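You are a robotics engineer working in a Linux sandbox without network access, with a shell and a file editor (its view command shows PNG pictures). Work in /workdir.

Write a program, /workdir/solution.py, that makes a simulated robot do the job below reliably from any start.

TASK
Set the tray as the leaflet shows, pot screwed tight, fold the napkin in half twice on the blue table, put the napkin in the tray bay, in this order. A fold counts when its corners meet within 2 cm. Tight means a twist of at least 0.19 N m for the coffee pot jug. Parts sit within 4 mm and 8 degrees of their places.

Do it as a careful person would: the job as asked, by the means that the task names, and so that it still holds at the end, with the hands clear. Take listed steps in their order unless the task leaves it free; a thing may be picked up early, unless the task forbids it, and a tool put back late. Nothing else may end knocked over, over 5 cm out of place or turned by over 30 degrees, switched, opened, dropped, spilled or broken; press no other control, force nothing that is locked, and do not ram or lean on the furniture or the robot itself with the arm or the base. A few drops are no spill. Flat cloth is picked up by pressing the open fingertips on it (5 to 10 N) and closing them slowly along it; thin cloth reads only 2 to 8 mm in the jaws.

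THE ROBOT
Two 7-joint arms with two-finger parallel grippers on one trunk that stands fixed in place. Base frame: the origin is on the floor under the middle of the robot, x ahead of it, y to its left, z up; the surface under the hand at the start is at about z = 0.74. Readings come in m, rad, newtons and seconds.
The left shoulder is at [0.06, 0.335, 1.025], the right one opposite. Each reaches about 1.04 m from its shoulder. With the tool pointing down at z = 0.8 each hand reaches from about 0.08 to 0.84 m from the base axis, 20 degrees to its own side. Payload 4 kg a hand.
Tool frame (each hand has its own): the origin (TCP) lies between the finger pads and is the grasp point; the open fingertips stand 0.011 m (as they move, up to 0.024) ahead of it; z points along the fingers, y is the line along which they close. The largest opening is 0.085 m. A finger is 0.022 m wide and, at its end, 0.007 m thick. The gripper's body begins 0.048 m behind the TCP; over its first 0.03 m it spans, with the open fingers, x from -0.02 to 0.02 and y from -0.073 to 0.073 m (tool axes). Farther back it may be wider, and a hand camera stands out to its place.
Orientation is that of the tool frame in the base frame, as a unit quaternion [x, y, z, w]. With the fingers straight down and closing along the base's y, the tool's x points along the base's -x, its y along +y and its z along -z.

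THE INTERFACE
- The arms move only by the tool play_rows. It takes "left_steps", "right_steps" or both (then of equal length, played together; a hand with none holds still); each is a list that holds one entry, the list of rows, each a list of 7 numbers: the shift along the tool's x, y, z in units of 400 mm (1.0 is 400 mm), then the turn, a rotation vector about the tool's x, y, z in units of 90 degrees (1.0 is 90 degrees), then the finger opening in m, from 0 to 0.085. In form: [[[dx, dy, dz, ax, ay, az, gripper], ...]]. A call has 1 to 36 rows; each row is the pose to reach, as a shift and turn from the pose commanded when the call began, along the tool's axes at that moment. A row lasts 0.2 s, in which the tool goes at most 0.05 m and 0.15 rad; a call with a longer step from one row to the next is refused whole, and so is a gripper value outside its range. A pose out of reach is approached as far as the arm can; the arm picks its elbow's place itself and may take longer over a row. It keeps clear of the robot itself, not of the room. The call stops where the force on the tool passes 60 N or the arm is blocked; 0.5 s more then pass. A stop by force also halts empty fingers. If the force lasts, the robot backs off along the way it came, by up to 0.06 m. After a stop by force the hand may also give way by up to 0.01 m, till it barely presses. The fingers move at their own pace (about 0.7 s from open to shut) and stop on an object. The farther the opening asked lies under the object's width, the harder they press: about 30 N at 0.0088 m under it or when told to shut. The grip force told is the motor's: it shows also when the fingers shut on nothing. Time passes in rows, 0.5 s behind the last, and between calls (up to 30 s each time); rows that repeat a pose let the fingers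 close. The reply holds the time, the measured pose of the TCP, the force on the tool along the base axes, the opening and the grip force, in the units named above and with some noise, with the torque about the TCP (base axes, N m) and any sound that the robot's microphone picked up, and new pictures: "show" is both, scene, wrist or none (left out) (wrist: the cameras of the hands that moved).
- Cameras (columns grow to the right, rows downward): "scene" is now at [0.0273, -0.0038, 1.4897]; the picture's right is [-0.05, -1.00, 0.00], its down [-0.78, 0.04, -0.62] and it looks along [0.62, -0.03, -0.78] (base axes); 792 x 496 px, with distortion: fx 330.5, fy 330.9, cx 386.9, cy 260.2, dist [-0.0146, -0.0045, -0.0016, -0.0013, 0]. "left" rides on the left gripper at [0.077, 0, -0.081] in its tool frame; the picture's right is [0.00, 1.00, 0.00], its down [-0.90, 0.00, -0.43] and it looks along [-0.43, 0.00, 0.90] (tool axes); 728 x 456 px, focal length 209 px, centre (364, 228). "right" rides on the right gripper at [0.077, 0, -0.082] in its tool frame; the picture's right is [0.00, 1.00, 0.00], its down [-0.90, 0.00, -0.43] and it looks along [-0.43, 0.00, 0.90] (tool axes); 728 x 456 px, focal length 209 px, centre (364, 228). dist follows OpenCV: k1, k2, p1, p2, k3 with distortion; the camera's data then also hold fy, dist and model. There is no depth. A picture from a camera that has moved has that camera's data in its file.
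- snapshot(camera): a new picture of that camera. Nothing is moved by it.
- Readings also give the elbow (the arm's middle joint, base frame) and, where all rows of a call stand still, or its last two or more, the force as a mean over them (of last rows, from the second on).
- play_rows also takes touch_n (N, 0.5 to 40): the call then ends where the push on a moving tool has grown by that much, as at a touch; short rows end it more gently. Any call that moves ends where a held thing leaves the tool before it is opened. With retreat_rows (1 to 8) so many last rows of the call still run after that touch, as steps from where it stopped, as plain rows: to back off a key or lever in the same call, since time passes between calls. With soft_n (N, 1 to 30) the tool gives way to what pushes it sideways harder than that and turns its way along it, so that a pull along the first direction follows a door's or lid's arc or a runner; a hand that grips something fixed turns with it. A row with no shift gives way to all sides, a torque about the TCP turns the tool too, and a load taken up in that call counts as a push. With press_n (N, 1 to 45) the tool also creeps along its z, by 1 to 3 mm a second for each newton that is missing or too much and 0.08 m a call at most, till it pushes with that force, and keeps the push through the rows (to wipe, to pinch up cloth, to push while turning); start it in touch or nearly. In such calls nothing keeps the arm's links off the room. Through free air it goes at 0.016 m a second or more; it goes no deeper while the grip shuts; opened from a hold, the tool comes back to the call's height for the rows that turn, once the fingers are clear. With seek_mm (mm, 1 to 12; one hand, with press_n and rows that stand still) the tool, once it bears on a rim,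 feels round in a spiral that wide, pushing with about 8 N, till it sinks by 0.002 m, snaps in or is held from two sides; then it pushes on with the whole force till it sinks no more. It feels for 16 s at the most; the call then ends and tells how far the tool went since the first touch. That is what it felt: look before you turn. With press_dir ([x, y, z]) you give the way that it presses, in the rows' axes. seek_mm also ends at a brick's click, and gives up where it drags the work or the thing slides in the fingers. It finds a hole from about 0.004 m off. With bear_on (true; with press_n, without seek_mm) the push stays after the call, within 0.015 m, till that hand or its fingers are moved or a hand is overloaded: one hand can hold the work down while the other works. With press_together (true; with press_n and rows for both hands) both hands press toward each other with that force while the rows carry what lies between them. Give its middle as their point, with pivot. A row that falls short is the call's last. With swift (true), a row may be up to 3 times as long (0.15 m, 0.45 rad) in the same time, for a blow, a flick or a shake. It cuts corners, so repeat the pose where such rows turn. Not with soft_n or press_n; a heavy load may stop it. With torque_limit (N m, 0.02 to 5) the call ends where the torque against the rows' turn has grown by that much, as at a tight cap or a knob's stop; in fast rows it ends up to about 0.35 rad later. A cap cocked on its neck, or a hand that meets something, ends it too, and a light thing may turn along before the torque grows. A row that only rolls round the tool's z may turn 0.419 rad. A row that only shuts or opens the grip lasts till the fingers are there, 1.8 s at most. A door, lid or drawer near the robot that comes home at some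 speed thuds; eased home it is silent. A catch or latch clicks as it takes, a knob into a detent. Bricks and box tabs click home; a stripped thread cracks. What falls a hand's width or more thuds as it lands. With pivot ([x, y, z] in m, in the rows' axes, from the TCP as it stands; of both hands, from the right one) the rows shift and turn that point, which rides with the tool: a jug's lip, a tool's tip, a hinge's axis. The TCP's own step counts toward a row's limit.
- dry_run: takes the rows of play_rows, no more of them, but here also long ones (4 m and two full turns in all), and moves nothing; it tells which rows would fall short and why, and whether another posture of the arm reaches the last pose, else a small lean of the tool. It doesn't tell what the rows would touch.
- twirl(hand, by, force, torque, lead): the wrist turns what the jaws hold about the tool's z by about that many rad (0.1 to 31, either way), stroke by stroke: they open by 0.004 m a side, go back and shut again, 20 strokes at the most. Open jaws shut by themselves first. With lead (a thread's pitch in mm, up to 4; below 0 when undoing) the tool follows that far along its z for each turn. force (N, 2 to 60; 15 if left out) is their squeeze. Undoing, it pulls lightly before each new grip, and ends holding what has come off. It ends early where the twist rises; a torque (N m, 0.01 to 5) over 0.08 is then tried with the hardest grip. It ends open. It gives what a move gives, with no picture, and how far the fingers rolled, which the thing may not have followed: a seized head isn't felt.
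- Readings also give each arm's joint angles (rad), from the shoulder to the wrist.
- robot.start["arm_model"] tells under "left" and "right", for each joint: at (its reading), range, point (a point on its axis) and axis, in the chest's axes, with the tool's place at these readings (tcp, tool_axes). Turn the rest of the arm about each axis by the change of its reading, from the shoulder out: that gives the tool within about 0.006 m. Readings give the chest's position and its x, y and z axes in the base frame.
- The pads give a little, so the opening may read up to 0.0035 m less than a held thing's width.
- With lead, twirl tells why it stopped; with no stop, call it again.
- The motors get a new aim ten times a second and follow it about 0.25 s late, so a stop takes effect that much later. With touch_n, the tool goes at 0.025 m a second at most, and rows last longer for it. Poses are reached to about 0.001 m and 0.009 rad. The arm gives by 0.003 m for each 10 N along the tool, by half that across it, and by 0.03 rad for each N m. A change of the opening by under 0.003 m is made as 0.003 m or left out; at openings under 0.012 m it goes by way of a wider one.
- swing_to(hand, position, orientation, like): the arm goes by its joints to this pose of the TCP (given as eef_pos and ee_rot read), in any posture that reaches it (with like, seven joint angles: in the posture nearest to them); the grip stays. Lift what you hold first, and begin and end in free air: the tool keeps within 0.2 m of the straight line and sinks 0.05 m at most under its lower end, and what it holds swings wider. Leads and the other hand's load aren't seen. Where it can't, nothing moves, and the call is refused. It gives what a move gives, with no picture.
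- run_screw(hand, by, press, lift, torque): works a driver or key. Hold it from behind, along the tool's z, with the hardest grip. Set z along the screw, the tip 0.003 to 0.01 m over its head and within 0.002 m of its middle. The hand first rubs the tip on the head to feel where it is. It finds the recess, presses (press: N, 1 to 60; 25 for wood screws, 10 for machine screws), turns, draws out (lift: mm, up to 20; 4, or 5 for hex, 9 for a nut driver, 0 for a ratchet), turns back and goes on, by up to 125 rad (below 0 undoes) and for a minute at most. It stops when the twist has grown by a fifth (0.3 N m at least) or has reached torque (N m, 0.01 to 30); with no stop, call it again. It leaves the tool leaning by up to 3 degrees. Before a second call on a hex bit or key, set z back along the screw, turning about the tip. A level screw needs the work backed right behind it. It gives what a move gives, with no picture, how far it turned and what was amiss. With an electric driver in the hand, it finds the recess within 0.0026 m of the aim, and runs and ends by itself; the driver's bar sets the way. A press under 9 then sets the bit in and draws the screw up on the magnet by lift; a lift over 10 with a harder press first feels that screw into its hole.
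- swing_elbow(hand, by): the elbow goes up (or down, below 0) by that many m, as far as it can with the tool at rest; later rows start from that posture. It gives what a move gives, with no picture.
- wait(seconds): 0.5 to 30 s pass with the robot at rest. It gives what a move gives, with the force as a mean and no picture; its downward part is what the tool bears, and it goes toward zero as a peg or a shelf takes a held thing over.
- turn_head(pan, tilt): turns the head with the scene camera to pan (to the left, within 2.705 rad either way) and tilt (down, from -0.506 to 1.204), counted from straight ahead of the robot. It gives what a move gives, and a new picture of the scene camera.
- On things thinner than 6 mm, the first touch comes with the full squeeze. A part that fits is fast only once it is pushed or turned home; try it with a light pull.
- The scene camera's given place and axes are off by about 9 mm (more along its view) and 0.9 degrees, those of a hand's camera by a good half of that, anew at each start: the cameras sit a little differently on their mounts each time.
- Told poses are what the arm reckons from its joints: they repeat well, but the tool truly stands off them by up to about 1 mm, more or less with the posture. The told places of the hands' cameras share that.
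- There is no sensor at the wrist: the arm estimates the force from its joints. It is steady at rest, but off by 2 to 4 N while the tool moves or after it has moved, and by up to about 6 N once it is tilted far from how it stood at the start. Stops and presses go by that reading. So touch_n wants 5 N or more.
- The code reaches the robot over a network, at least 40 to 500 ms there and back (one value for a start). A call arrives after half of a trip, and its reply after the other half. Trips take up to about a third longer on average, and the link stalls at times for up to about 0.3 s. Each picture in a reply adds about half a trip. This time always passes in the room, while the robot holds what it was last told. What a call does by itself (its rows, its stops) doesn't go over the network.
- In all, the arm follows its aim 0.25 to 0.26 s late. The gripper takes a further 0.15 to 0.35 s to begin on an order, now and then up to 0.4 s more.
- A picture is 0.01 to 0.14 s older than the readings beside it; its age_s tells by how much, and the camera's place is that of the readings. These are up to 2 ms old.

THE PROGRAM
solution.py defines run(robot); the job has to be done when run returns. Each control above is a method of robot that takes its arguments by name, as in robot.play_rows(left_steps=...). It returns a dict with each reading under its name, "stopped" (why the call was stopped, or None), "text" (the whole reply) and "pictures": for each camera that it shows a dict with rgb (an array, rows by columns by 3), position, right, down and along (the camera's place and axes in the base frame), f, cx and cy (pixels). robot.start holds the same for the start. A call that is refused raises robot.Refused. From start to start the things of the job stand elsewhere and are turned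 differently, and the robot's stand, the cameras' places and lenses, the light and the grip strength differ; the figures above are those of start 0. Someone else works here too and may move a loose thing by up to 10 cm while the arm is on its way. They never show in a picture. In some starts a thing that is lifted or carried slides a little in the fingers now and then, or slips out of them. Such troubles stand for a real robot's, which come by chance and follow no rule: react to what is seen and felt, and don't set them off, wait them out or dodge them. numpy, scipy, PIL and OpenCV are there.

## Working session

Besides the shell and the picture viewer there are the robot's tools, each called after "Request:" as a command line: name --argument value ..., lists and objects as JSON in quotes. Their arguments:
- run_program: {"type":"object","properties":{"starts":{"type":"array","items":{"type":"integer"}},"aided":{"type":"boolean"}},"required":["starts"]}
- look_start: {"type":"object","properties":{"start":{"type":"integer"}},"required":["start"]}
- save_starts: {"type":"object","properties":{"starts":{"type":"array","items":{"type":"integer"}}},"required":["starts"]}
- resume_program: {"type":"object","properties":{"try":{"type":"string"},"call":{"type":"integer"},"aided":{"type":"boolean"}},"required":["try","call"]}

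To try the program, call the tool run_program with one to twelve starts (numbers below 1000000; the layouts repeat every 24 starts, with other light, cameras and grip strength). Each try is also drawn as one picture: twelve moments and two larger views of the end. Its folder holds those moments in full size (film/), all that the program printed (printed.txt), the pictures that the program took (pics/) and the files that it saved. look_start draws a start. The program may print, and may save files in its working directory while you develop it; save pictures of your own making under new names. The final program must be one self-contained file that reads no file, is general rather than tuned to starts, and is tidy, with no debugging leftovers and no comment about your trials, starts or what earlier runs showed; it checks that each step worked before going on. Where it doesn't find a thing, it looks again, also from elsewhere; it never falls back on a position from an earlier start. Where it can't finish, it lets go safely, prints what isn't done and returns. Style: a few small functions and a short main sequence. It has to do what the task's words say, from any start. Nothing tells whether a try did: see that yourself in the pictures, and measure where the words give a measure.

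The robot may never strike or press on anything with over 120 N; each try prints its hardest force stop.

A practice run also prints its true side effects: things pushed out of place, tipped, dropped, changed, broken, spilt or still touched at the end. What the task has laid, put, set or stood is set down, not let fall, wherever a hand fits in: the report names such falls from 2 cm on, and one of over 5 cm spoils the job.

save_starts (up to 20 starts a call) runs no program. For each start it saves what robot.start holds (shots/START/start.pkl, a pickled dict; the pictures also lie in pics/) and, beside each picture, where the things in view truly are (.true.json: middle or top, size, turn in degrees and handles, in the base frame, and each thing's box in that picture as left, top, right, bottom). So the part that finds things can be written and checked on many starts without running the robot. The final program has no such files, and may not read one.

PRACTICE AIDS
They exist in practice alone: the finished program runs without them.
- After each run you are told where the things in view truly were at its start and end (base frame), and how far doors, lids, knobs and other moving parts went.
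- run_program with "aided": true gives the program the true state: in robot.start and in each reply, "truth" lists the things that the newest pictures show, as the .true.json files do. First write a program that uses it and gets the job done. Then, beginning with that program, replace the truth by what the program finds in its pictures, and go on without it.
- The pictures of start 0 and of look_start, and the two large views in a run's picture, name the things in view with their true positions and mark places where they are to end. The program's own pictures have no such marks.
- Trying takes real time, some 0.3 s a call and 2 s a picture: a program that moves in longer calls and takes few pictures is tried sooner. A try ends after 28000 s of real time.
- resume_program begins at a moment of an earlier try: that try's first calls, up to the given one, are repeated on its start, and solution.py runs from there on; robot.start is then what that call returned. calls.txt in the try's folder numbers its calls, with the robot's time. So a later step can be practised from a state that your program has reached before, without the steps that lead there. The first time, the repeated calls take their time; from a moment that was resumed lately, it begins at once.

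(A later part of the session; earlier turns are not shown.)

Request:
run_program --starts '[1,4,5,6,7,8,11,12,14,15,16,17]' --aided true

```text
start 1: the program ran to its end; ended at 226 s after 125 calls; force stops 0; side effects: none; picture: runs/040_start1/film.png
truly, at the start (base frame, m): coffee pot boiler middle [0.785, 0.073, 0.772], turned -69.0 degrees; coffee funnel middle [0.477, -0.16, 0.779], turned -94.0 degrees; filter gasket middle [0.472, -0.23, 0.762], turned -94.0 degrees; coffee pot lid middle [0.684, 0.039, 0.757], turned -86.0 degrees; demitasse middle [0.499, -0.344, 0.762], turned -148.0 degrees; demitasse middle [0.492, -0.431, 0.762], turned 122.0 degrees; blue sugar bowl middle [0.485, 0.039, 0.758], turned -88.0 degrees; sugar bowl lid middle [0.588, 0.067, 0.755], turned 145.0 degrees; coffee pot jug middle [0.481, -0.056, 0.775], turned 4.0 degrees; napkin middle [0.599, 0.327, 0.74], its own corners [[0.412, 0.447, 0.741], [0.477, 0.152, 0.741], [0.775, 0.211, 0.741], [0.71, 0.506, 0.742]], 100% lying open; blue table top [0.765, 0.0, 0.74], turned -90.0 degrees; tray bay top [0.67, -0.332, 0.745], turned -90.0 degrees; funnel rest middle [0.474, -0.195, 0.759], turned -94.0 degrees; coffee tray middle [0.67, -0.25, 0.75], turned -90.0 degrees
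truly, at the end (base frame, m): coffee pot boiler middle [0.722, -0.112, 0.778], turned -76.0 degrees; coffee pot lid middle [0.722, -0.112, 0.889], turned -96.0 degrees; demitasse middle [0.609, -0.102, 0.768], turned -127.0 degrees; demitasse middle [0.609, -0.182, 0.768], turned 164.0 degrees; blue sugar bowl middle [0.737, -0.187, 0.764], turned -78.0 degrees; sugar bowl lid middle [0.737, -0.187, 0.79], turned 174.0 degrees; coffee pot jug middle [0.732, -0.113, 0.843], turned -4.0 degrees; napkin middle [0.599, 0.327, 0.74], its own corners [[0.412, 0.447, 0.741], [0.477, 0.152, 0.741], [0.775, 0.211, 0.741], [0.71, 0.506, 0.742]], 100% lying open; blue table top [0.765, 0.0, 0.74], turned -90.0 degrees; tray bay top [0.67, -0.332, 0.745], turned -90.0 degrees; funnel rest middle [0.474, -0.195, 0.759], turned -94.0 degrees; coffee tray middle [0.67, -0.25, 0.75], turned -90.0 degrees; coffee tray leaflet middle [0.908, -0.218, 0.873], turned -91.0 degrees
SLID funnel [-0.9 -2.1 -1. ]

start 4: the program ran to its end; ended at 226 s after 129 calls; force stops 0; side effects: none; picture: runs/040_start4/film.png
truly, at the start (base frame, m): coffee pot boiler middle [0.702, -0.025, 0.772], turned -80.0 degrees; coffee funnel middle [0.523, -0.033, 0.765], turned 0.0 degrees; filter gasket middle [0.457, -0.351, 0.762], turned -83.0 degrees; coffee pot lid middle [0.605, -0.033, 0.757], turned -92.0 degrees; demitasse middle [0.429, -0.601, 0.762], turned 44.0 degrees; demitasse middle [0.407, -0.434, 0.762], turned -42.0 degrees; blue sugar bowl middle [0.402, 0.029, 0.758], turned -92.0 degrees; sugar bowl lid middle [0.604, 0.043, 0.755], turned 86.0 degrees; coffee pot jug middle [0.413, -0.094, 0.775], turned -115.0 degrees; napkin middle [0.547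, 0.244, 0.74], its own corners [[0.394, 0.404, 0.741], [0.387, 0.102, 0.741], [0.691, 0.09, 0.741], [0.697, 0.392, 0.742]], 100% lying open; blue table top [0.715, -0.05, 0.74], turned -90.0 degrees; tray bay top [0.62, -0.382, 0.745], turned -90.0 degrees; funnel rest middle [0.452, -0.316, 0.759], turned -83.0 degrees; coffee tray middle [0.62, -0.3, 0.75], turned -90.0 degrees
truly, at the end (base frame, m): coffee pot boiler middle [0.672, -0.162, 0.778], turned 31.0 degrees; coffee pot lid middle [0.672, -0.161, 0.889], turned -102.0 degrees; demitasse middle [0.558, -0.151, 0.768], turned 104.0 degrees; demitasse middle [0.558, -0.232, 0.768], turned 8.0 degrees; blue sugar bowl middle [0.687, -0.237, 0.764], turned -32.0 degrees; sugar bowl lid middle [0.687, -0.237, 0.79], turned 126.0 degrees; coffee pot jug middle [0.682, -0.163, 0.843], turned -4.0 degrees; napkin middle [0.547, 0.244, 0.74], its own corners [[0.394, 0.404, 0.741], [0.387, 0.102, 0.741], [0.691, 0.09, 0.741], [0.697, 0.392, 0.742]], 100% lying open; blue table top [0.715, -0.05, 0.74], turned -90.0 degrees; tray bay top [0.62, -0.382, 0.745], turned -90.0 degrees; funnel rest middle [0.452, -0.316, 0.759], turned -83.0 degrees; coffee tray middle [0.62, -0.3, 0.75], turned -90.0 degrees

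start 5: the program ran to its end; ended at 253 s after 152 calls; force stops 0; side effects: none; picture: runs/040_start5/film.png
truly, at the start (base frame, m): coffee pot boiler middle [0.7, -0.075, 0.772], turned -90.0 degrees; coffee funnel middle [0.425, -0.244, 0.779], turned -86.0 degrees; filter gasket middle [0.43, -0.314, 0.762], turned -86.0 degrees; coffee pot lid middle [0.603, -0.097, 0.757], turned -91.0 degrees; demitasse middle [0.455, -0.478, 0.762], turned -108.0 degrees; demitasse middle [0.472, -0.629, 0.762], turned 56.0 degrees; blue sugar bowl middle [0.847, -0.047, 0.758], turned 162.0 degrees; sugar bowl lid middle [0.548, -0.012, 0.755], turned -84.0 degrees; coffee pot jug middle [0.41, -0.106, 0.775], turned 100.0 degrees; napkin middle [0.571, 0.205, 0.74], its own corners [[0.374, 0.306, 0.741], [0.467, 0.019, 0.741], [0.758, 0.108, 0.741], [0.664, 0.395, 0.742]], 100% lying open; tray bay top [0.62, -0.432, 0.745], turned -90.0 degrees; funnel rest middle [0.427, -0.279, 0.759], turned -86.0 degrees; coffee tray middle [0.62, -0.35, 0.75], turned -90.0 degrees; coffee tray leaflet middle [0.889, -0.34, 0.873], turned -96.0 degrees
truly, at the end (base frame, m): coffee pot boiler middle [0.672, -0.212, 0.778], turned -96.0 degrees; coffee pot lid middle [0.672, -0.212, 0.888], turned -90.0 degrees; demitasse middle [0.559, -0.202, 0.768], turned -83.0 degrees; demitasse middle [0.559, -0.283, 0.768], turned 96.0 degrees; blue sugar bowl middle [0.687, -0.287, 0.764], turned -78.0 degrees; sugar bowl lid middle [0.687, -0.288, 0.79], turned -45.0 degrees; coffee pot jug middle [0.682, -0.212, 0.842], turned 0.0 degrees; napkin middle [0.571, 0.205, 0.74], its own corners [[0.374, 0.306, 0.741], [0.467, 0.019, 0.741], [0.758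, 0.108, 0.741], [0.664, 0.395, 0.742]], 100% lying open; blue table top [0.715, -0.1, 0.74], turned -90.0 degrees; tray bay top [0.62, -0.432, 0.745], turned -90.0 degrees; funnel rest middle [0.426, -0.272, 0.759], turned -84.0 degrees; coffee tray middle [0.62, -0.35, 0.75], turned -90.0 degrees; coffee tray leaflet middle [0.889, -0.34, 0.873], turned -96.0 degrees
NOT OK 41.1 [('right', array([0.006, 0.028, 0.009]))] stopped in row 9 (right hand): the held thing left the tool; the commanded pose is now the measured one [array([-0.02,  0.83, -0.46,  1.44,  0.55,  0.69, -0.42])]
LOST boiler from [ 0.7   -0.075  0.74 ] hand [ 0.675 -0.185  0.838] now [0.682, -0.191, 0.788] tilt 17
SLID boiler [-4.   1.3 -4. ]
NOT OK 135.5 [('right', array([-0.069,  0.094, -0.116]))] stopped in row 4 (right hand): the held thing left the tool; the commanded pose is now the measured one [array([ 0.13,  0.8 , -0.41,  1.55,  0.48,  0.69, -0.42])]
LOST pot lid from [ 0.603 -0.097  0.74 ] hand [ 0.6   -0.119  0.817] now [0.601, -0.098, 0.757] tilt 0
NOT OK 211.3 [('right', array([-0.1  , -0.126,  0.001]))] stopped in row 11 (right hand): the held thing left the tool; the commanded pose is now the measured one [array([ 0.03,  0.46,  0.  ,  2.3 ,  0.43,  0.09, -0.56])]
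LOST cup from [ 0.455 -0.478  0.74 ] hand [ 0.455 -0.328  0.816] now [0.462, -0.352, 0.762] tilt 0

start 6: the program ran to its end; ended at 236 s after 126 calls; force stops 0; side effects: none; picture: runs/040_start6/film.png
truly, at the start (base frame, m): coffee pot boiler middle [0.769, -0.034, 0.772], turned 70.0 degrees; coffee funnel middle [0.68, 0.073, 0.765], turned -24.0 degrees; filter gasket middle [0.47, -0.267, 0.762], turned -86.0 degrees; coffee pot lid middle [0.658, -0.022, 0.757], turned -96.0 degrees; demitasse middle [0.497, -0.379, 0.762], turned 135.0 degrees; demitasse middle [0.53, -0.546, 0.762], turned 37.0 degrees; blue sugar bowl middle [0.449, 0.052, 0.758], turned -5.0 degrees; sugar bowl lid middle [0.572, 0.013, 0.755], turned 155.0 degrees; coffee pot jug middle [0.463, -0.073, 0.775], turned 90.0 degrees; napkin middle [0.624, 0.297, 0.74], its own corners [[0.495, 0.477, 0.741], [0.446, 0.179, 0.741], [0.745, 0.124, 0.741], [0.794, 0.422, 0.742]], 100% lying open; blue table top [0.765, -0.05, 0.74], turned -90.0 degrees; tray bay top [0.67, -0.382, 0.745], turned -90.0 degrees; funnel rest middle [0.468, -0.232, 0.759], turned -86.0 degrees; coffee tray middle [0.67, -0.3, 0.75], turned -90.0 degrees
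truly, at the end (base frame, m): coffee pot boiler middle [0.722, -0.162, 0.778], turned 58.0 degrees; coffee funnel middle [0.722, -0.162, 0.787], turned -45.0 degrees; coffee pot lid middle [0.723, -0.162, 0.888], turned -116.0 degrees; demitasse middle [0.608, -0.151, 0.768], turned 164.0 degrees; demitasse middle [0.609, -0.231, 0.768], turned 58.0 degrees; blue sugar bowl middle [0.737, -0.237, 0.764], turned 5.0 degrees; sugar bowl lid middle [0.737, -0.237, 0.79], turned -165.0 degrees; coffee pot jug middle [0.732, -0.162, 0.842], turned 0.0 degrees; napkin middle [0.624, 0.297, 0.74], its own corners [[0.495, 0.477, 0.741], [0.446, 0.179, 0.741], [0.745, 0.124, 0.741], [0.794, 0.422, 0.742]], 100% lying open; blue table top [0.765, -0.05, 0.74], turned -90.0 degrees; tray bay top [0.67, -0.382, 0.745], turned -90.0 degrees; funnel rest middle [0.466, -0.232, 0.759], turned -86.0 degrees; coffee tray middle [0.67, -0.3, 0.75], turned -90.0 degrees; coffee tray leaflet middle [0.942, -0.305, 0.873], turned -94.0 degrees

start 7: the program ran to its end; ended at 239 s after 126 calls; force stops 0; side effects: none; picture: runs/040_start7/film.png
truly, at the start (base frame, m): coffee pot boiler middle [0.771, 0.101, 0.772], turned 6.0 degrees; coffee funnel middle [0.436, -0.121, 0.765], turned -21.0 degrees; filter gasket middle [0.486, -0.186, 0.762], turned -90.0 degrees; coffee pot lid middle [0.616, 0.077, 0.757], turned -95.0 degrees; demitasse middle [0.485, -0.318, 0.762], turned -1.0 degrees; demitasse middle [0.556, -0.485, 0.762], turned -76.0 degrees; blue sugar bowl middle [0.444, 0.143, 0.758], turned 109.0 degrees; sugar bowl lid middle [0.538, 0.146, 0.755], turned -93.0 degrees; coffee pot jug middle [0.495, 0.015, 0.775], turned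 93.0 degrees; napkin middle [0.647, 0.371, 0.74], its own corners [[0.46, 0.49, 0.741], [0.526, 0.195, 0.741], [0.824, 0.256, 0.741], [0.758, 0.551, 0.742]], 100% lying open; blue table top [0.765, 0.05, 0.74], turned -90.0 degrees; tray bay top [0.67, -0.282, 0.745], turned -90.0 degrees; funnel rest middle [0.486, -0.151, 0.759], turned -90.0 degrees; coffee tray middle [0.67, -0.2, 0.75], turned -90.0 degrees
truly, at the end (base frame, m): coffee pot boiler middle [0.722, -0.062, 0.778], turned -10.0 degrees; coffee funnel middle [0.722, -0.062, 0.787], turned -34.0 degrees; coffee pot lid middle [0.722, -0.061, 0.888], turned -115.0 degrees; demitasse middle [0.609, -0.052, 0.768], turned 29.0 degrees; demitasse middle [0.608, -0.132, 0.768], turned -26.0 degrees; blue sugar bowl middle [0.737, -0.137, 0.764], turned 109.0 degrees; sugar bowl lid middle [0.737, -0.138, 0.79], turned -73.0 degrees; coffee pot jug middle [0.732, -0.062, 0.842], turned 0.0 degrees; napkin middle [0.647, 0.371, 0.74], its own corners [[0.46, 0.49, 0.741], [0.526, 0.195, 0.741], [0.824, 0.256, 0.741], [0.758, 0.551, 0.742]], 100% lying open; blue table top [0.765, 0.05, 0.74], turned -90.0 degrees; tray bay top [0.67, -0.282, 0.745], turned -90.0 degrees; funnel rest middle [0.486, -0.151, 0.759], turned -90.0 degrees; coffee tray middle [0.67, -0.2, 0.75], turned -90.0 degrees

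start 8: the program ran to its end; ended at 238 s after 129 calls; force stops 0; side effects: none; picture: runs/040_start8/film.png
truly, at the start (base frame, m): coffee pot boiler middle [0.826, 0.125, 0.772], turned 18.0 degrees; coffee funnel middle [0.487, -0.127, 0.779], turned -99.0 degrees; filter gasket middle [0.476, -0.196, 0.762], turned -99.0 degrees; coffee pot lid middle [0.698, 0.064, 0.757], turned -103.0 degrees; demitasse middle [0.464, -0.272, 0.762], turned -2.0 degrees; demitasse middle [0.592, -0.517, 0.762], turned 144.0 degrees; blue sugar bowl middle [0.482, 0.154, 0.758], turned -94.0 degrees; sugar bowl lid middle [0.577, 0.095, 0.755], turned -22.0 degrees; coffee pot jug middle [0.451, 0.01, 0.775], turned -115.0 degrees; napkin middle [0.634, 0.382, 0.74], its own corners [[0.452, 0.509, 0.741], [0.505, 0.212, 0.741], [0.805, 0.259, 0.741], [0.753, 0.557, 0.742]], 100% lying open; blue table top [0.765, 0.05, 0.74], turned -90.0 degrees; tray bay top [0.67, -0.282, 0.745], turned -90.0 degrees; funnel rest middle [0.482, -0.162, 0.759], turned -99.0 degrees; coffee tray middle [0.67, -0.2, 0.75], turned -90.0 degrees
truly, at the end (base frame, m): coffee pot boiler middle [0.723, -0.062, 0.778], turned 139.0 degrees; coffee pot lid middle [0.724, -0.062, 0.889], turned -112.0 degrees; demitasse middle [0.609, -0.053, 0.768], turned 18.0 degrees; demitasse middle [0.608, -0.133, 0.768], turned -163.0 degrees; blue sugar bowl middle [0.737, -0.136, 0.764], turned -90.0 degrees; sugar bowl lid middle [0.737, -0.136, 0.79], turned -12.0 degrees; coffee pot jug middle [0.733, -0.062, 0.843], turned -1.0 degrees; napkin middle [0.634, 0.382, 0.74], its own corners [[0.452, 0.509, 0.741], [0.505, 0.212, 0.741], [0.805, 0.259, 0.741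], [0.753, 0.557, 0.742]], 100% lying open; blue table top [0.765, 0.05, 0.74], turned -90.0 degrees; tray bay top [0.67, -0.282, 0.745], turned -90.0 degrees; funnel rest middle [0.482, -0.162, 0.759], turned -99.0 degrees; coffee tray middle [0.67, -0.2, 0.75], turned -90.0 degrees
SLID boiler [  1.3   3.2 -15. ]
SLID sugar bowl [-0.1 -0.9 -5.5]

start 11: the program ran to its end; ended at 221 s after 125 calls; force stops 0; side effects: none; picture: runs/040_start11/film.png
truly, at the start (base frame, m): coffee pot boiler middle [0.747, 0.003, 0.772], turned -82.0 degrees; coffee funnel middle [0.465, 0.107, 0.765], turned -64.0 degrees; filter gasket middle [0.496, -0.275, 0.762], turned -99.0 degrees; coffee pot lid middle [0.65, -0.023, 0.757], turned -89.0 degrees; demitasse middle [0.493, -0.385, 0.762], turned -155.0 degrees; demitasse middle [0.529, -0.627, 0.762], turned -150.0 degrees; blue sugar bowl middle [0.475, 0.033, 0.758], turned -84.0 degrees; sugar bowl lid middle [0.57, 0.042, 0.755], turned -76.0 degrees; coffee pot jug middle [0.478, -0.08, 0.775], turned 94.0 degrees; napkin middle [0.677, 0.253, 0.74], its own corners [[0.517, 0.406, 0.741], [0.524, 0.104, 0.741], [0.827, 0.105, 0.741], [0.821, 0.407, 0.742]], 100% lying open; blue table top [0.765, -0.05, 0.74], turned -90.0 degrees; tray bay top [0.67, -0.382, 0.745], turned -90.0 degrees; funnel rest middle [0.501, -0.24, 0.759], turned -99.0 degrees; coffee tray middle [0.67, -0.3, 0.75], turned -90.0 degrees
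truly, at the end (base frame, m): coffee pot boiler middle [0.723, -0.163, 0.778], turned -102.0 degrees; coffee funnel middle [0.723, -0.163, 0.787], turned -103.0 degrees; coffee pot lid middle [0.723, -0.163, 0.888], turned -109.0 degrees; demitasse middle [0.608, -0.153, 0.768], turned -125.0 degrees; demitasse middle [0.609, -0.232, 0.768], turned -89.0 degrees; blue sugar bowl middle [0.737, -0.237, 0.764], turned -76.0 degrees; sugar bowl lid middle [0.738, -0.237, 0.79], turned -66.0 degrees; coffee pot jug middle [0.733, -0.162, 0.842], turned 1.0 degrees; napkin middle [0.677, 0.253, 0.74], its own corners [[0.517, 0.406, 0.741], [0.524, 0.104, 0.741], [0.827, 0.105, 0.741], [0.821, 0.407, 0.742]], 100% lying open; blue table top [0.765, -0.05, 0.74], turned -90.0 degrees; tray bay top [0.67, -0.382, 0.745], turned -90.0 degrees; funnel rest middle [0.501, -0.24, 0.759], turned -99.0 degrees; coffee tray middle [0.67, -0.3, 0.75], turned -90.0 degrees

start 12: the program ran to its end; ended at 247 s after 127 calls; force stops 0; side effects: none; picture: runs/040_start12/film.png
truly, at the start (base frame, m): coffee pot boiler middle [0.815, 0.069, 0.772], turned -1.0 degrees; coffee funnel middle [0.52, -0.163, 0.779], turned -87.0 degrees; filter gasket middle [0.524, -0.233, 0.762], turned -87.0 degrees; coffee pot lid middle [0.707, 0.031, 0.757], turned -93.0 degrees; demitasse middle [0.519, -0.374, 0.762], turned -121.0 degrees; demitasse middle [0.6, -0.577, 0.762], turned -132.0 degrees; blue sugar bowl middle [0.533, 0.074, 0.758], turned -75.0 degrees; sugar bowl lid middle [0.618, 0.026, 0.755], turned 121.0 degrees; coffee pot jug middle [0.522, -0.048, 0.775], turned 94.0 degrees; napkin middle [0.651, 0.292, 0.74], its own corners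 [[0.488, 0.443, 0.741], [0.501, 0.141, 0.741], [0.804, 0.147, 0.741], [0.792, 0.449, 0.742]], 100% lying open; blue table top [0.815, 0.0, 0.74], turned -90.0 degrees; tray bay top [0.72, -0.332, 0.745], turned -90.0 degrees; funnel rest middle [0.522, -0.198, 0.759], turned -87.0 degrees; coffee tray middle [0.72, -0.25, 0.75], turned -90.0 degrees
truly, at the end (base frame, m): coffee pot boiler middle [0.772, -0.112, 0.778], turned -28.0 degrees; coffee pot lid middle [0.772, -0.112, 0.888], turned -102.0 degrees; demitasse middle [0.658, -0.101, 0.768], turned -101.0 degrees; demitasse middle [0.659, -0.182, 0.768], turned -89.0 degrees; blue sugar bowl middle [0.787, -0.186, 0.764], turned -67.0 degrees; sugar bowl lid middle [0.787, -0.186, 0.79], turned 148.0 degrees; coffee pot jug middle [0.783, -0.112, 0.842], turned 0.0 degrees; napkin middle [0.651, 0.292, 0.74], its own corners [[0.488, 0.443, 0.741], [0.501, 0.141, 0.741], [0.804, 0.147, 0.741], [0.792, 0.449, 0.742]], 100% lying open; blue table top [0.815, 0.0, 0.74], turned -90.0 degrees; tray bay top [0.72, -0.332, 0.745], turned -90.0 degrees; funnel rest middle [0.522, -0.198, 0.759], turned -87.0 degrees; coffee tray middle [0.72, -0.25, 0.75], turned -90.0 degrees
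MOVED cup 0.064

start 14: the program ran to its end; ended at 215 s after 125 calls; force stops 0; side effects: none; picture: runs/040_start14/film.png
truly, at the start (base frame, m): coffee pot boiler middle [0.797, 0.028, 0.772], turned -178.0 degrees; coffee funnel middle [0.476, -0.153, 0.779], turned -87.0 degrees; filter gasket middle [0.479, -0.223, 0.762], turned -87.0 degrees; coffee pot lid middle [0.689, 0.08, 0.757], turned -88.0 degrees; demitasse middle [0.458, -0.308, 0.762], turned -169.0 degrees; demitasse middle [0.508, -0.46, 0.762], turned -160.0 degrees; blue sugar bowl middle [0.565, 0.08, 0.758], turned -142.0 degrees; sugar bowl lid middle [0.658, -0.006, 0.755], turned -138.0 degrees; coffee pot jug middle [0.49, -0.045, 0.775], turned 90.0 degrees; napkin middle [0.573, 0.311, 0.74], its own corners [[0.416, 0.468, 0.741], [0.417, 0.165, 0.741], [0.721, 0.161, 0.741], [0.72, 0.463, 0.742]], 100% lying open; blue table top [0.765, 0.0, 0.74], turned -90.0 degrees; tray bay top [0.67, -0.332, 0.745], turned -90.0 degrees; funnel rest middle [0.478, -0.188, 0.759], turned -87.0 degrees; coffee tray middle [0.67, -0.25, 0.75], turned -90.0 degrees
truly, at the end (base frame, m): coffee pot boiler middle [0.723, -0.113, 0.778], turned 172.0 degrees; coffee pot lid middle [0.723, -0.114, 0.888], turned -99.0 degrees; demitasse middle [0.608, -0.102, 0.768], turned -150.0 degrees; demitasse middle [0.608, -0.181, 0.768], turned -111.0 degrees; blue sugar bowl middle [0.737, -0.187, 0.764], turned -123.0 degrees; sugar bowl lid middle [0.738, -0.187, 0.79], turned -139.0 degrees; coffee pot jug middle [0.733, -0.113, 0.842], turned 0.0 degrees; napkin middle [0.573, 0.311, 0.74], its own corners [[0.416, 0.468, 0.741], [0.417, 0.165, 0.741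], [0.721, 0.161, 0.741], [0.72, 0.463, 0.742]], 100% lying open; blue table top [0.765, 0.0, 0.74], turned -90.0 degrees; tray bay top [0.67, -0.332, 0.745], turned -90.0 degrees; funnel rest middle [0.478, -0.188, 0.759], turned -87.0 degrees; coffee tray middle [0.67, -0.25, 0.75], turned -90.0 degrees

start 15: the program ran to its end; ended at 265 s after 129 calls; force stops 0; side effects: none; picture: runs/040_start15/film.png
truly, at the start (base frame, m): coffee pot boiler middle [0.784, 0.03, 0.772], turned -106.0 degrees; coffee funnel middle [0.501, -0.181, 0.779], turned -89.0 degrees; filter gasket middle [0.502, -0.251, 0.762], turned -89.0 degrees; coffee pot lid middle [0.659, 0.035, 0.757], turned -109.0 degrees; demitasse middle [0.533, -0.533, 0.762], turned 132.0 degrees; demitasse middle [0.479, -0.383, 0.762], turned 18.0 degrees; blue sugar bowl middle [0.473, 0.079, 0.758], turned -86.0 degrees; sugar bowl lid middle [0.55, 0.1, 0.755], turned -95.0 degrees; coffee pot jug middle [0.452, -0.035, 0.775], turned -132.0 degrees; napkin middle [0.66, 0.341, 0.74], its own corners [[0.454, 0.422, 0.741], [0.576, 0.145, 0.741], [0.856, 0.263, 0.741], [0.734, 0.539, 0.742]], 100% lying open; blue table top [0.765, 0.0, 0.74], turned -90.0 degrees; tray bay top [0.67, -0.332, 0.745], turned -90.0 degrees; funnel rest middle [0.501, -0.216, 0.759], turned -89.0 degrees; coffee tray middle [0.67, -0.25, 0.75], turned -90.0 degrees
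truly, at the end (base frame, m): coffee pot boiler middle [0.722, -0.113, 0.778], turned 28.0 degrees; coffee pot lid middle [0.723, -0.112, 0.889], turned -120.0 degrees; demitasse middle [0.609, -0.102, 0.768], turned 172.0 degrees; demitasse middle [0.609, -0.182, 0.768], turned 58.0 degrees; blue sugar bowl middle [0.737, -0.187, 0.764], turned -86.0 degrees; sugar bowl lid middle [0.737, -0.186, 0.79], turned -65.0 degrees; coffee pot jug middle [0.733, -0.114, 0.843], turned -5.0 degrees; napkin middle [0.66, 0.341, 0.74], its own corners [[0.454, 0.422, 0.741], [0.576, 0.145, 0.741], [0.856, 0.263, 0.741], [0.734, 0.539, 0.742]], 100% lying open; blue table top [0.765, 0.0, 0.74], turned -90.0 degrees; tray bay top [0.67, -0.332, 0.745], turned -90.0 degrees; funnel rest middle [0.502, -0.217, 0.759], turned -89.0 degrees; coffee tray middle [0.67, -0.25, 0.75], turned -90.0 degrees

start 16: the program ran to its end; ended at 282 s after 127 calls; force stops 0; side effects: none; picture: runs/040_start16/film.png
truly, at the start (base frame, m): coffee pot boiler middle [0.838, 0.112, 0.772], turned 174.0 degrees; coffee funnel middle [0.46, -0.275, 0.765], turned -165.0 degrees; filter gasket middle [0.452, -0.167, 0.762], turned -95.0 degrees; coffee pot lid middle [0.724, 0.104, 0.757], turned -95.0 degrees; demitasse middle [0.402, -0.344, 0.762], turned 92.0 degrees; demitasse middle [0.496, -0.484, 0.762], turned -60.0 degrees; blue sugar bowl middle [0.517, 0.04, 0.758], turned -97.0 degrees; sugar bowl lid middle [0.51, 0.132, 0.755], turned -77.0 degrees; coffee pot jug middle [0.425, 0.013, 0.775], turned 97.0 degrees; napkin middle [0.556, 0.343, 0.74], its own corners [[0.402, 0.503, 0.741], [0.397, 0.2, 0.741], [0.701, 0.19, 0.741], [0.706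, 0.492, 0.742]], 100% lying open; blue table top [0.715, 0.05, 0.74], turned -90.0 degrees; tray bay top [0.62, -0.282, 0.745], turned -90.0 degrees; funnel rest middle [0.455, -0.132, 0.759], turned -95.0 degrees; coffee tray middle [0.62, -0.2, 0.75], turned -90.0 degrees; coffee tray leaflet middle [0.901, -0.206, 0.873], turned -95.0 degrees
truly, at the end (base frame, m): coffee pot boiler middle [0.673, -0.062, 0.778], turned 168.0 degrees; filter gasket middle [0.674, -0.063, 0.812], turned -105.0 degrees; coffee pot lid middle [0.673, -0.063, 0.888], turned -105.0 degrees; demitasse middle [0.558, -0.052, 0.768], turned 173.0 degrees; demitasse middle [0.559, -0.133, 0.768], turned -9.0 degrees; blue sugar bowl middle [0.687, -0.137, 0.764], turned -67.0 degrees; sugar bowl lid middle [0.688, -0.137, 0.79], turned -77.0 degrees; coffee pot jug middle [0.683, -0.062, 0.842], turned 1.0 degrees; napkin middle [0.556, 0.343, 0.74], its own corners [[0.402, 0.503, 0.741], [0.397, 0.2, 0.741], [0.701, 0.19, 0.741], [0.706, 0.492, 0.742]], 100% lying open; blue table top [0.715, 0.05, 0.74], turned -90.0 degrees; tray bay top [0.62, -0.282, 0.745], turned -90.0 degrees; funnel rest middle [0.455, -0.132, 0.759], turned -95.0 degrees; coffee tray middle [0.62, -0.2, 0.75], turned -90.0 degrees; coffee tray leaflet middle [0.901, -0.206, 0.873], turned -95.0 degrees
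MOVED boiler 0.074

start 17: the program ran to its end; ended at 220 s after 125 calls; force stops 0; side effects: none; picture: runs/040_start17/film.png
truly, at the start (base frame, m): coffee pot boiler middle [0.795, -0.032, 0.772], turned -10.0 degrees; coffee funnel middle [0.462, -0.219, 0.779], turned -74.0 degrees; filter gasket middle [0.481, -0.286, 0.762], turned -74.0 degrees; coffee pot lid middle [0.662, 0.009, 0.757], turned 15.0 degrees; demitasse middle [0.504, -0.384, 0.762], turned 94.0 degrees; demitasse middle [0.489, -0.55, 0.762], turned -30.0 degrees; blue sugar bowl middle [0.434, 0.018, 0.758], turned -81.0 degrees; sugar bowl lid middle [0.536, 0.031, 0.755], turned -124.0 degrees; coffee pot jug middle [0.498, -0.09, 0.775], turned 93.0 degrees; napkin middle [0.649, 0.276, 0.74], its own corners [[0.535, 0.466, 0.741], [0.462, 0.173, 0.741], [0.755, 0.094, 0.741], [0.828, 0.387, 0.742]], 100% lying open; blue table top [0.765, -0.05, 0.74], turned -90.0 degrees; tray bay top [0.67, -0.382, 0.745], turned -90.0 degrees; funnel rest middle [0.471, -0.253, 0.759], turned -74.0 degrees; coffee tray middle [0.67, -0.3, 0.75], turned -90.0 degrees
truly, at the end (base frame, m): coffee pot boiler middle [0.723, -0.162, 0.778], turned -22.0 degrees; coffee pot lid middle [0.724, -0.162, 0.888], turned -5.0 degrees; demitasse middle [0.608, -0.153, 0.768], turned 125.0 degrees; demitasse middle [0.609, -0.232, 0.768], turned 30.0 degrees; blue sugar bowl middle [0.737, -0.236, 0.764], turned -71.0 degrees; sugar bowl lid middle [0.737, -0.236, 0.79], turned -114.0 degrees; coffee pot jug middle [0.733, -0.162, 0.842], turned -1.0 degrees; napkin middle [0.649, 0.276, 0.74], its own corners [[0.535, 0.466, 0.741], [0.462, 0.173, 0.741], [0.755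, 0.094, 0.741], [0.828, 0.387, 0.742]], 100% lying open; blue table top [0.765, -0.05, 0.74], turned -90.0 degrees; tray bay top [0.67, -0.382, 0.745], turned -90.0 degrees; funnel rest middle [0.466, -0.247, 0.759], turned -76.0 degrees; coffee tray middle [0.67, -0.3, 0.75], turned -90.0 degrees
```

```bash
cd /workdir; wc -l src/*.py dev/*.py
```

```text
  142 src/a_base.py
   32 src/b_kinds.py
  217 src/c_tray.py
   77 src/x_aided.py
   67 dev/base.py
   61 dev/c0.py
   14 dev/c1.py
   28 dev/c2.py
   11 dev/c3.py
   14 dev/c4.py
   15 dev/c5.py
   17 dev/c6.py
   27 dev/c7.py
   53 dev/c7lib.py
   20 dev/c8.py
   17 dev/e1.py
   20 dev/e2.py
   32 dev/e3.py
   20 dev/e4.py
   16 dev/e5.py
   52 dev/geo.py
  103 dev/k0.py
   19 dev/k1.py
   12 dev/k2.py
    5 dev/k3.py
   11 dev/k4.py
   15 dev/k5.py
   34 dev/k6.py
   22 dev/k7.py
   12 dev/k8.py
   23 dev/k9.py
   30 dev/kin.py
    4 dev/m2.py
    8 dev/m3.py
   22 dev/meas.py
   20 dev/mont.py
   13 dev/tab.py
   12 dev/tab2.py
   11 dev/tab3.py
 1328 total
```

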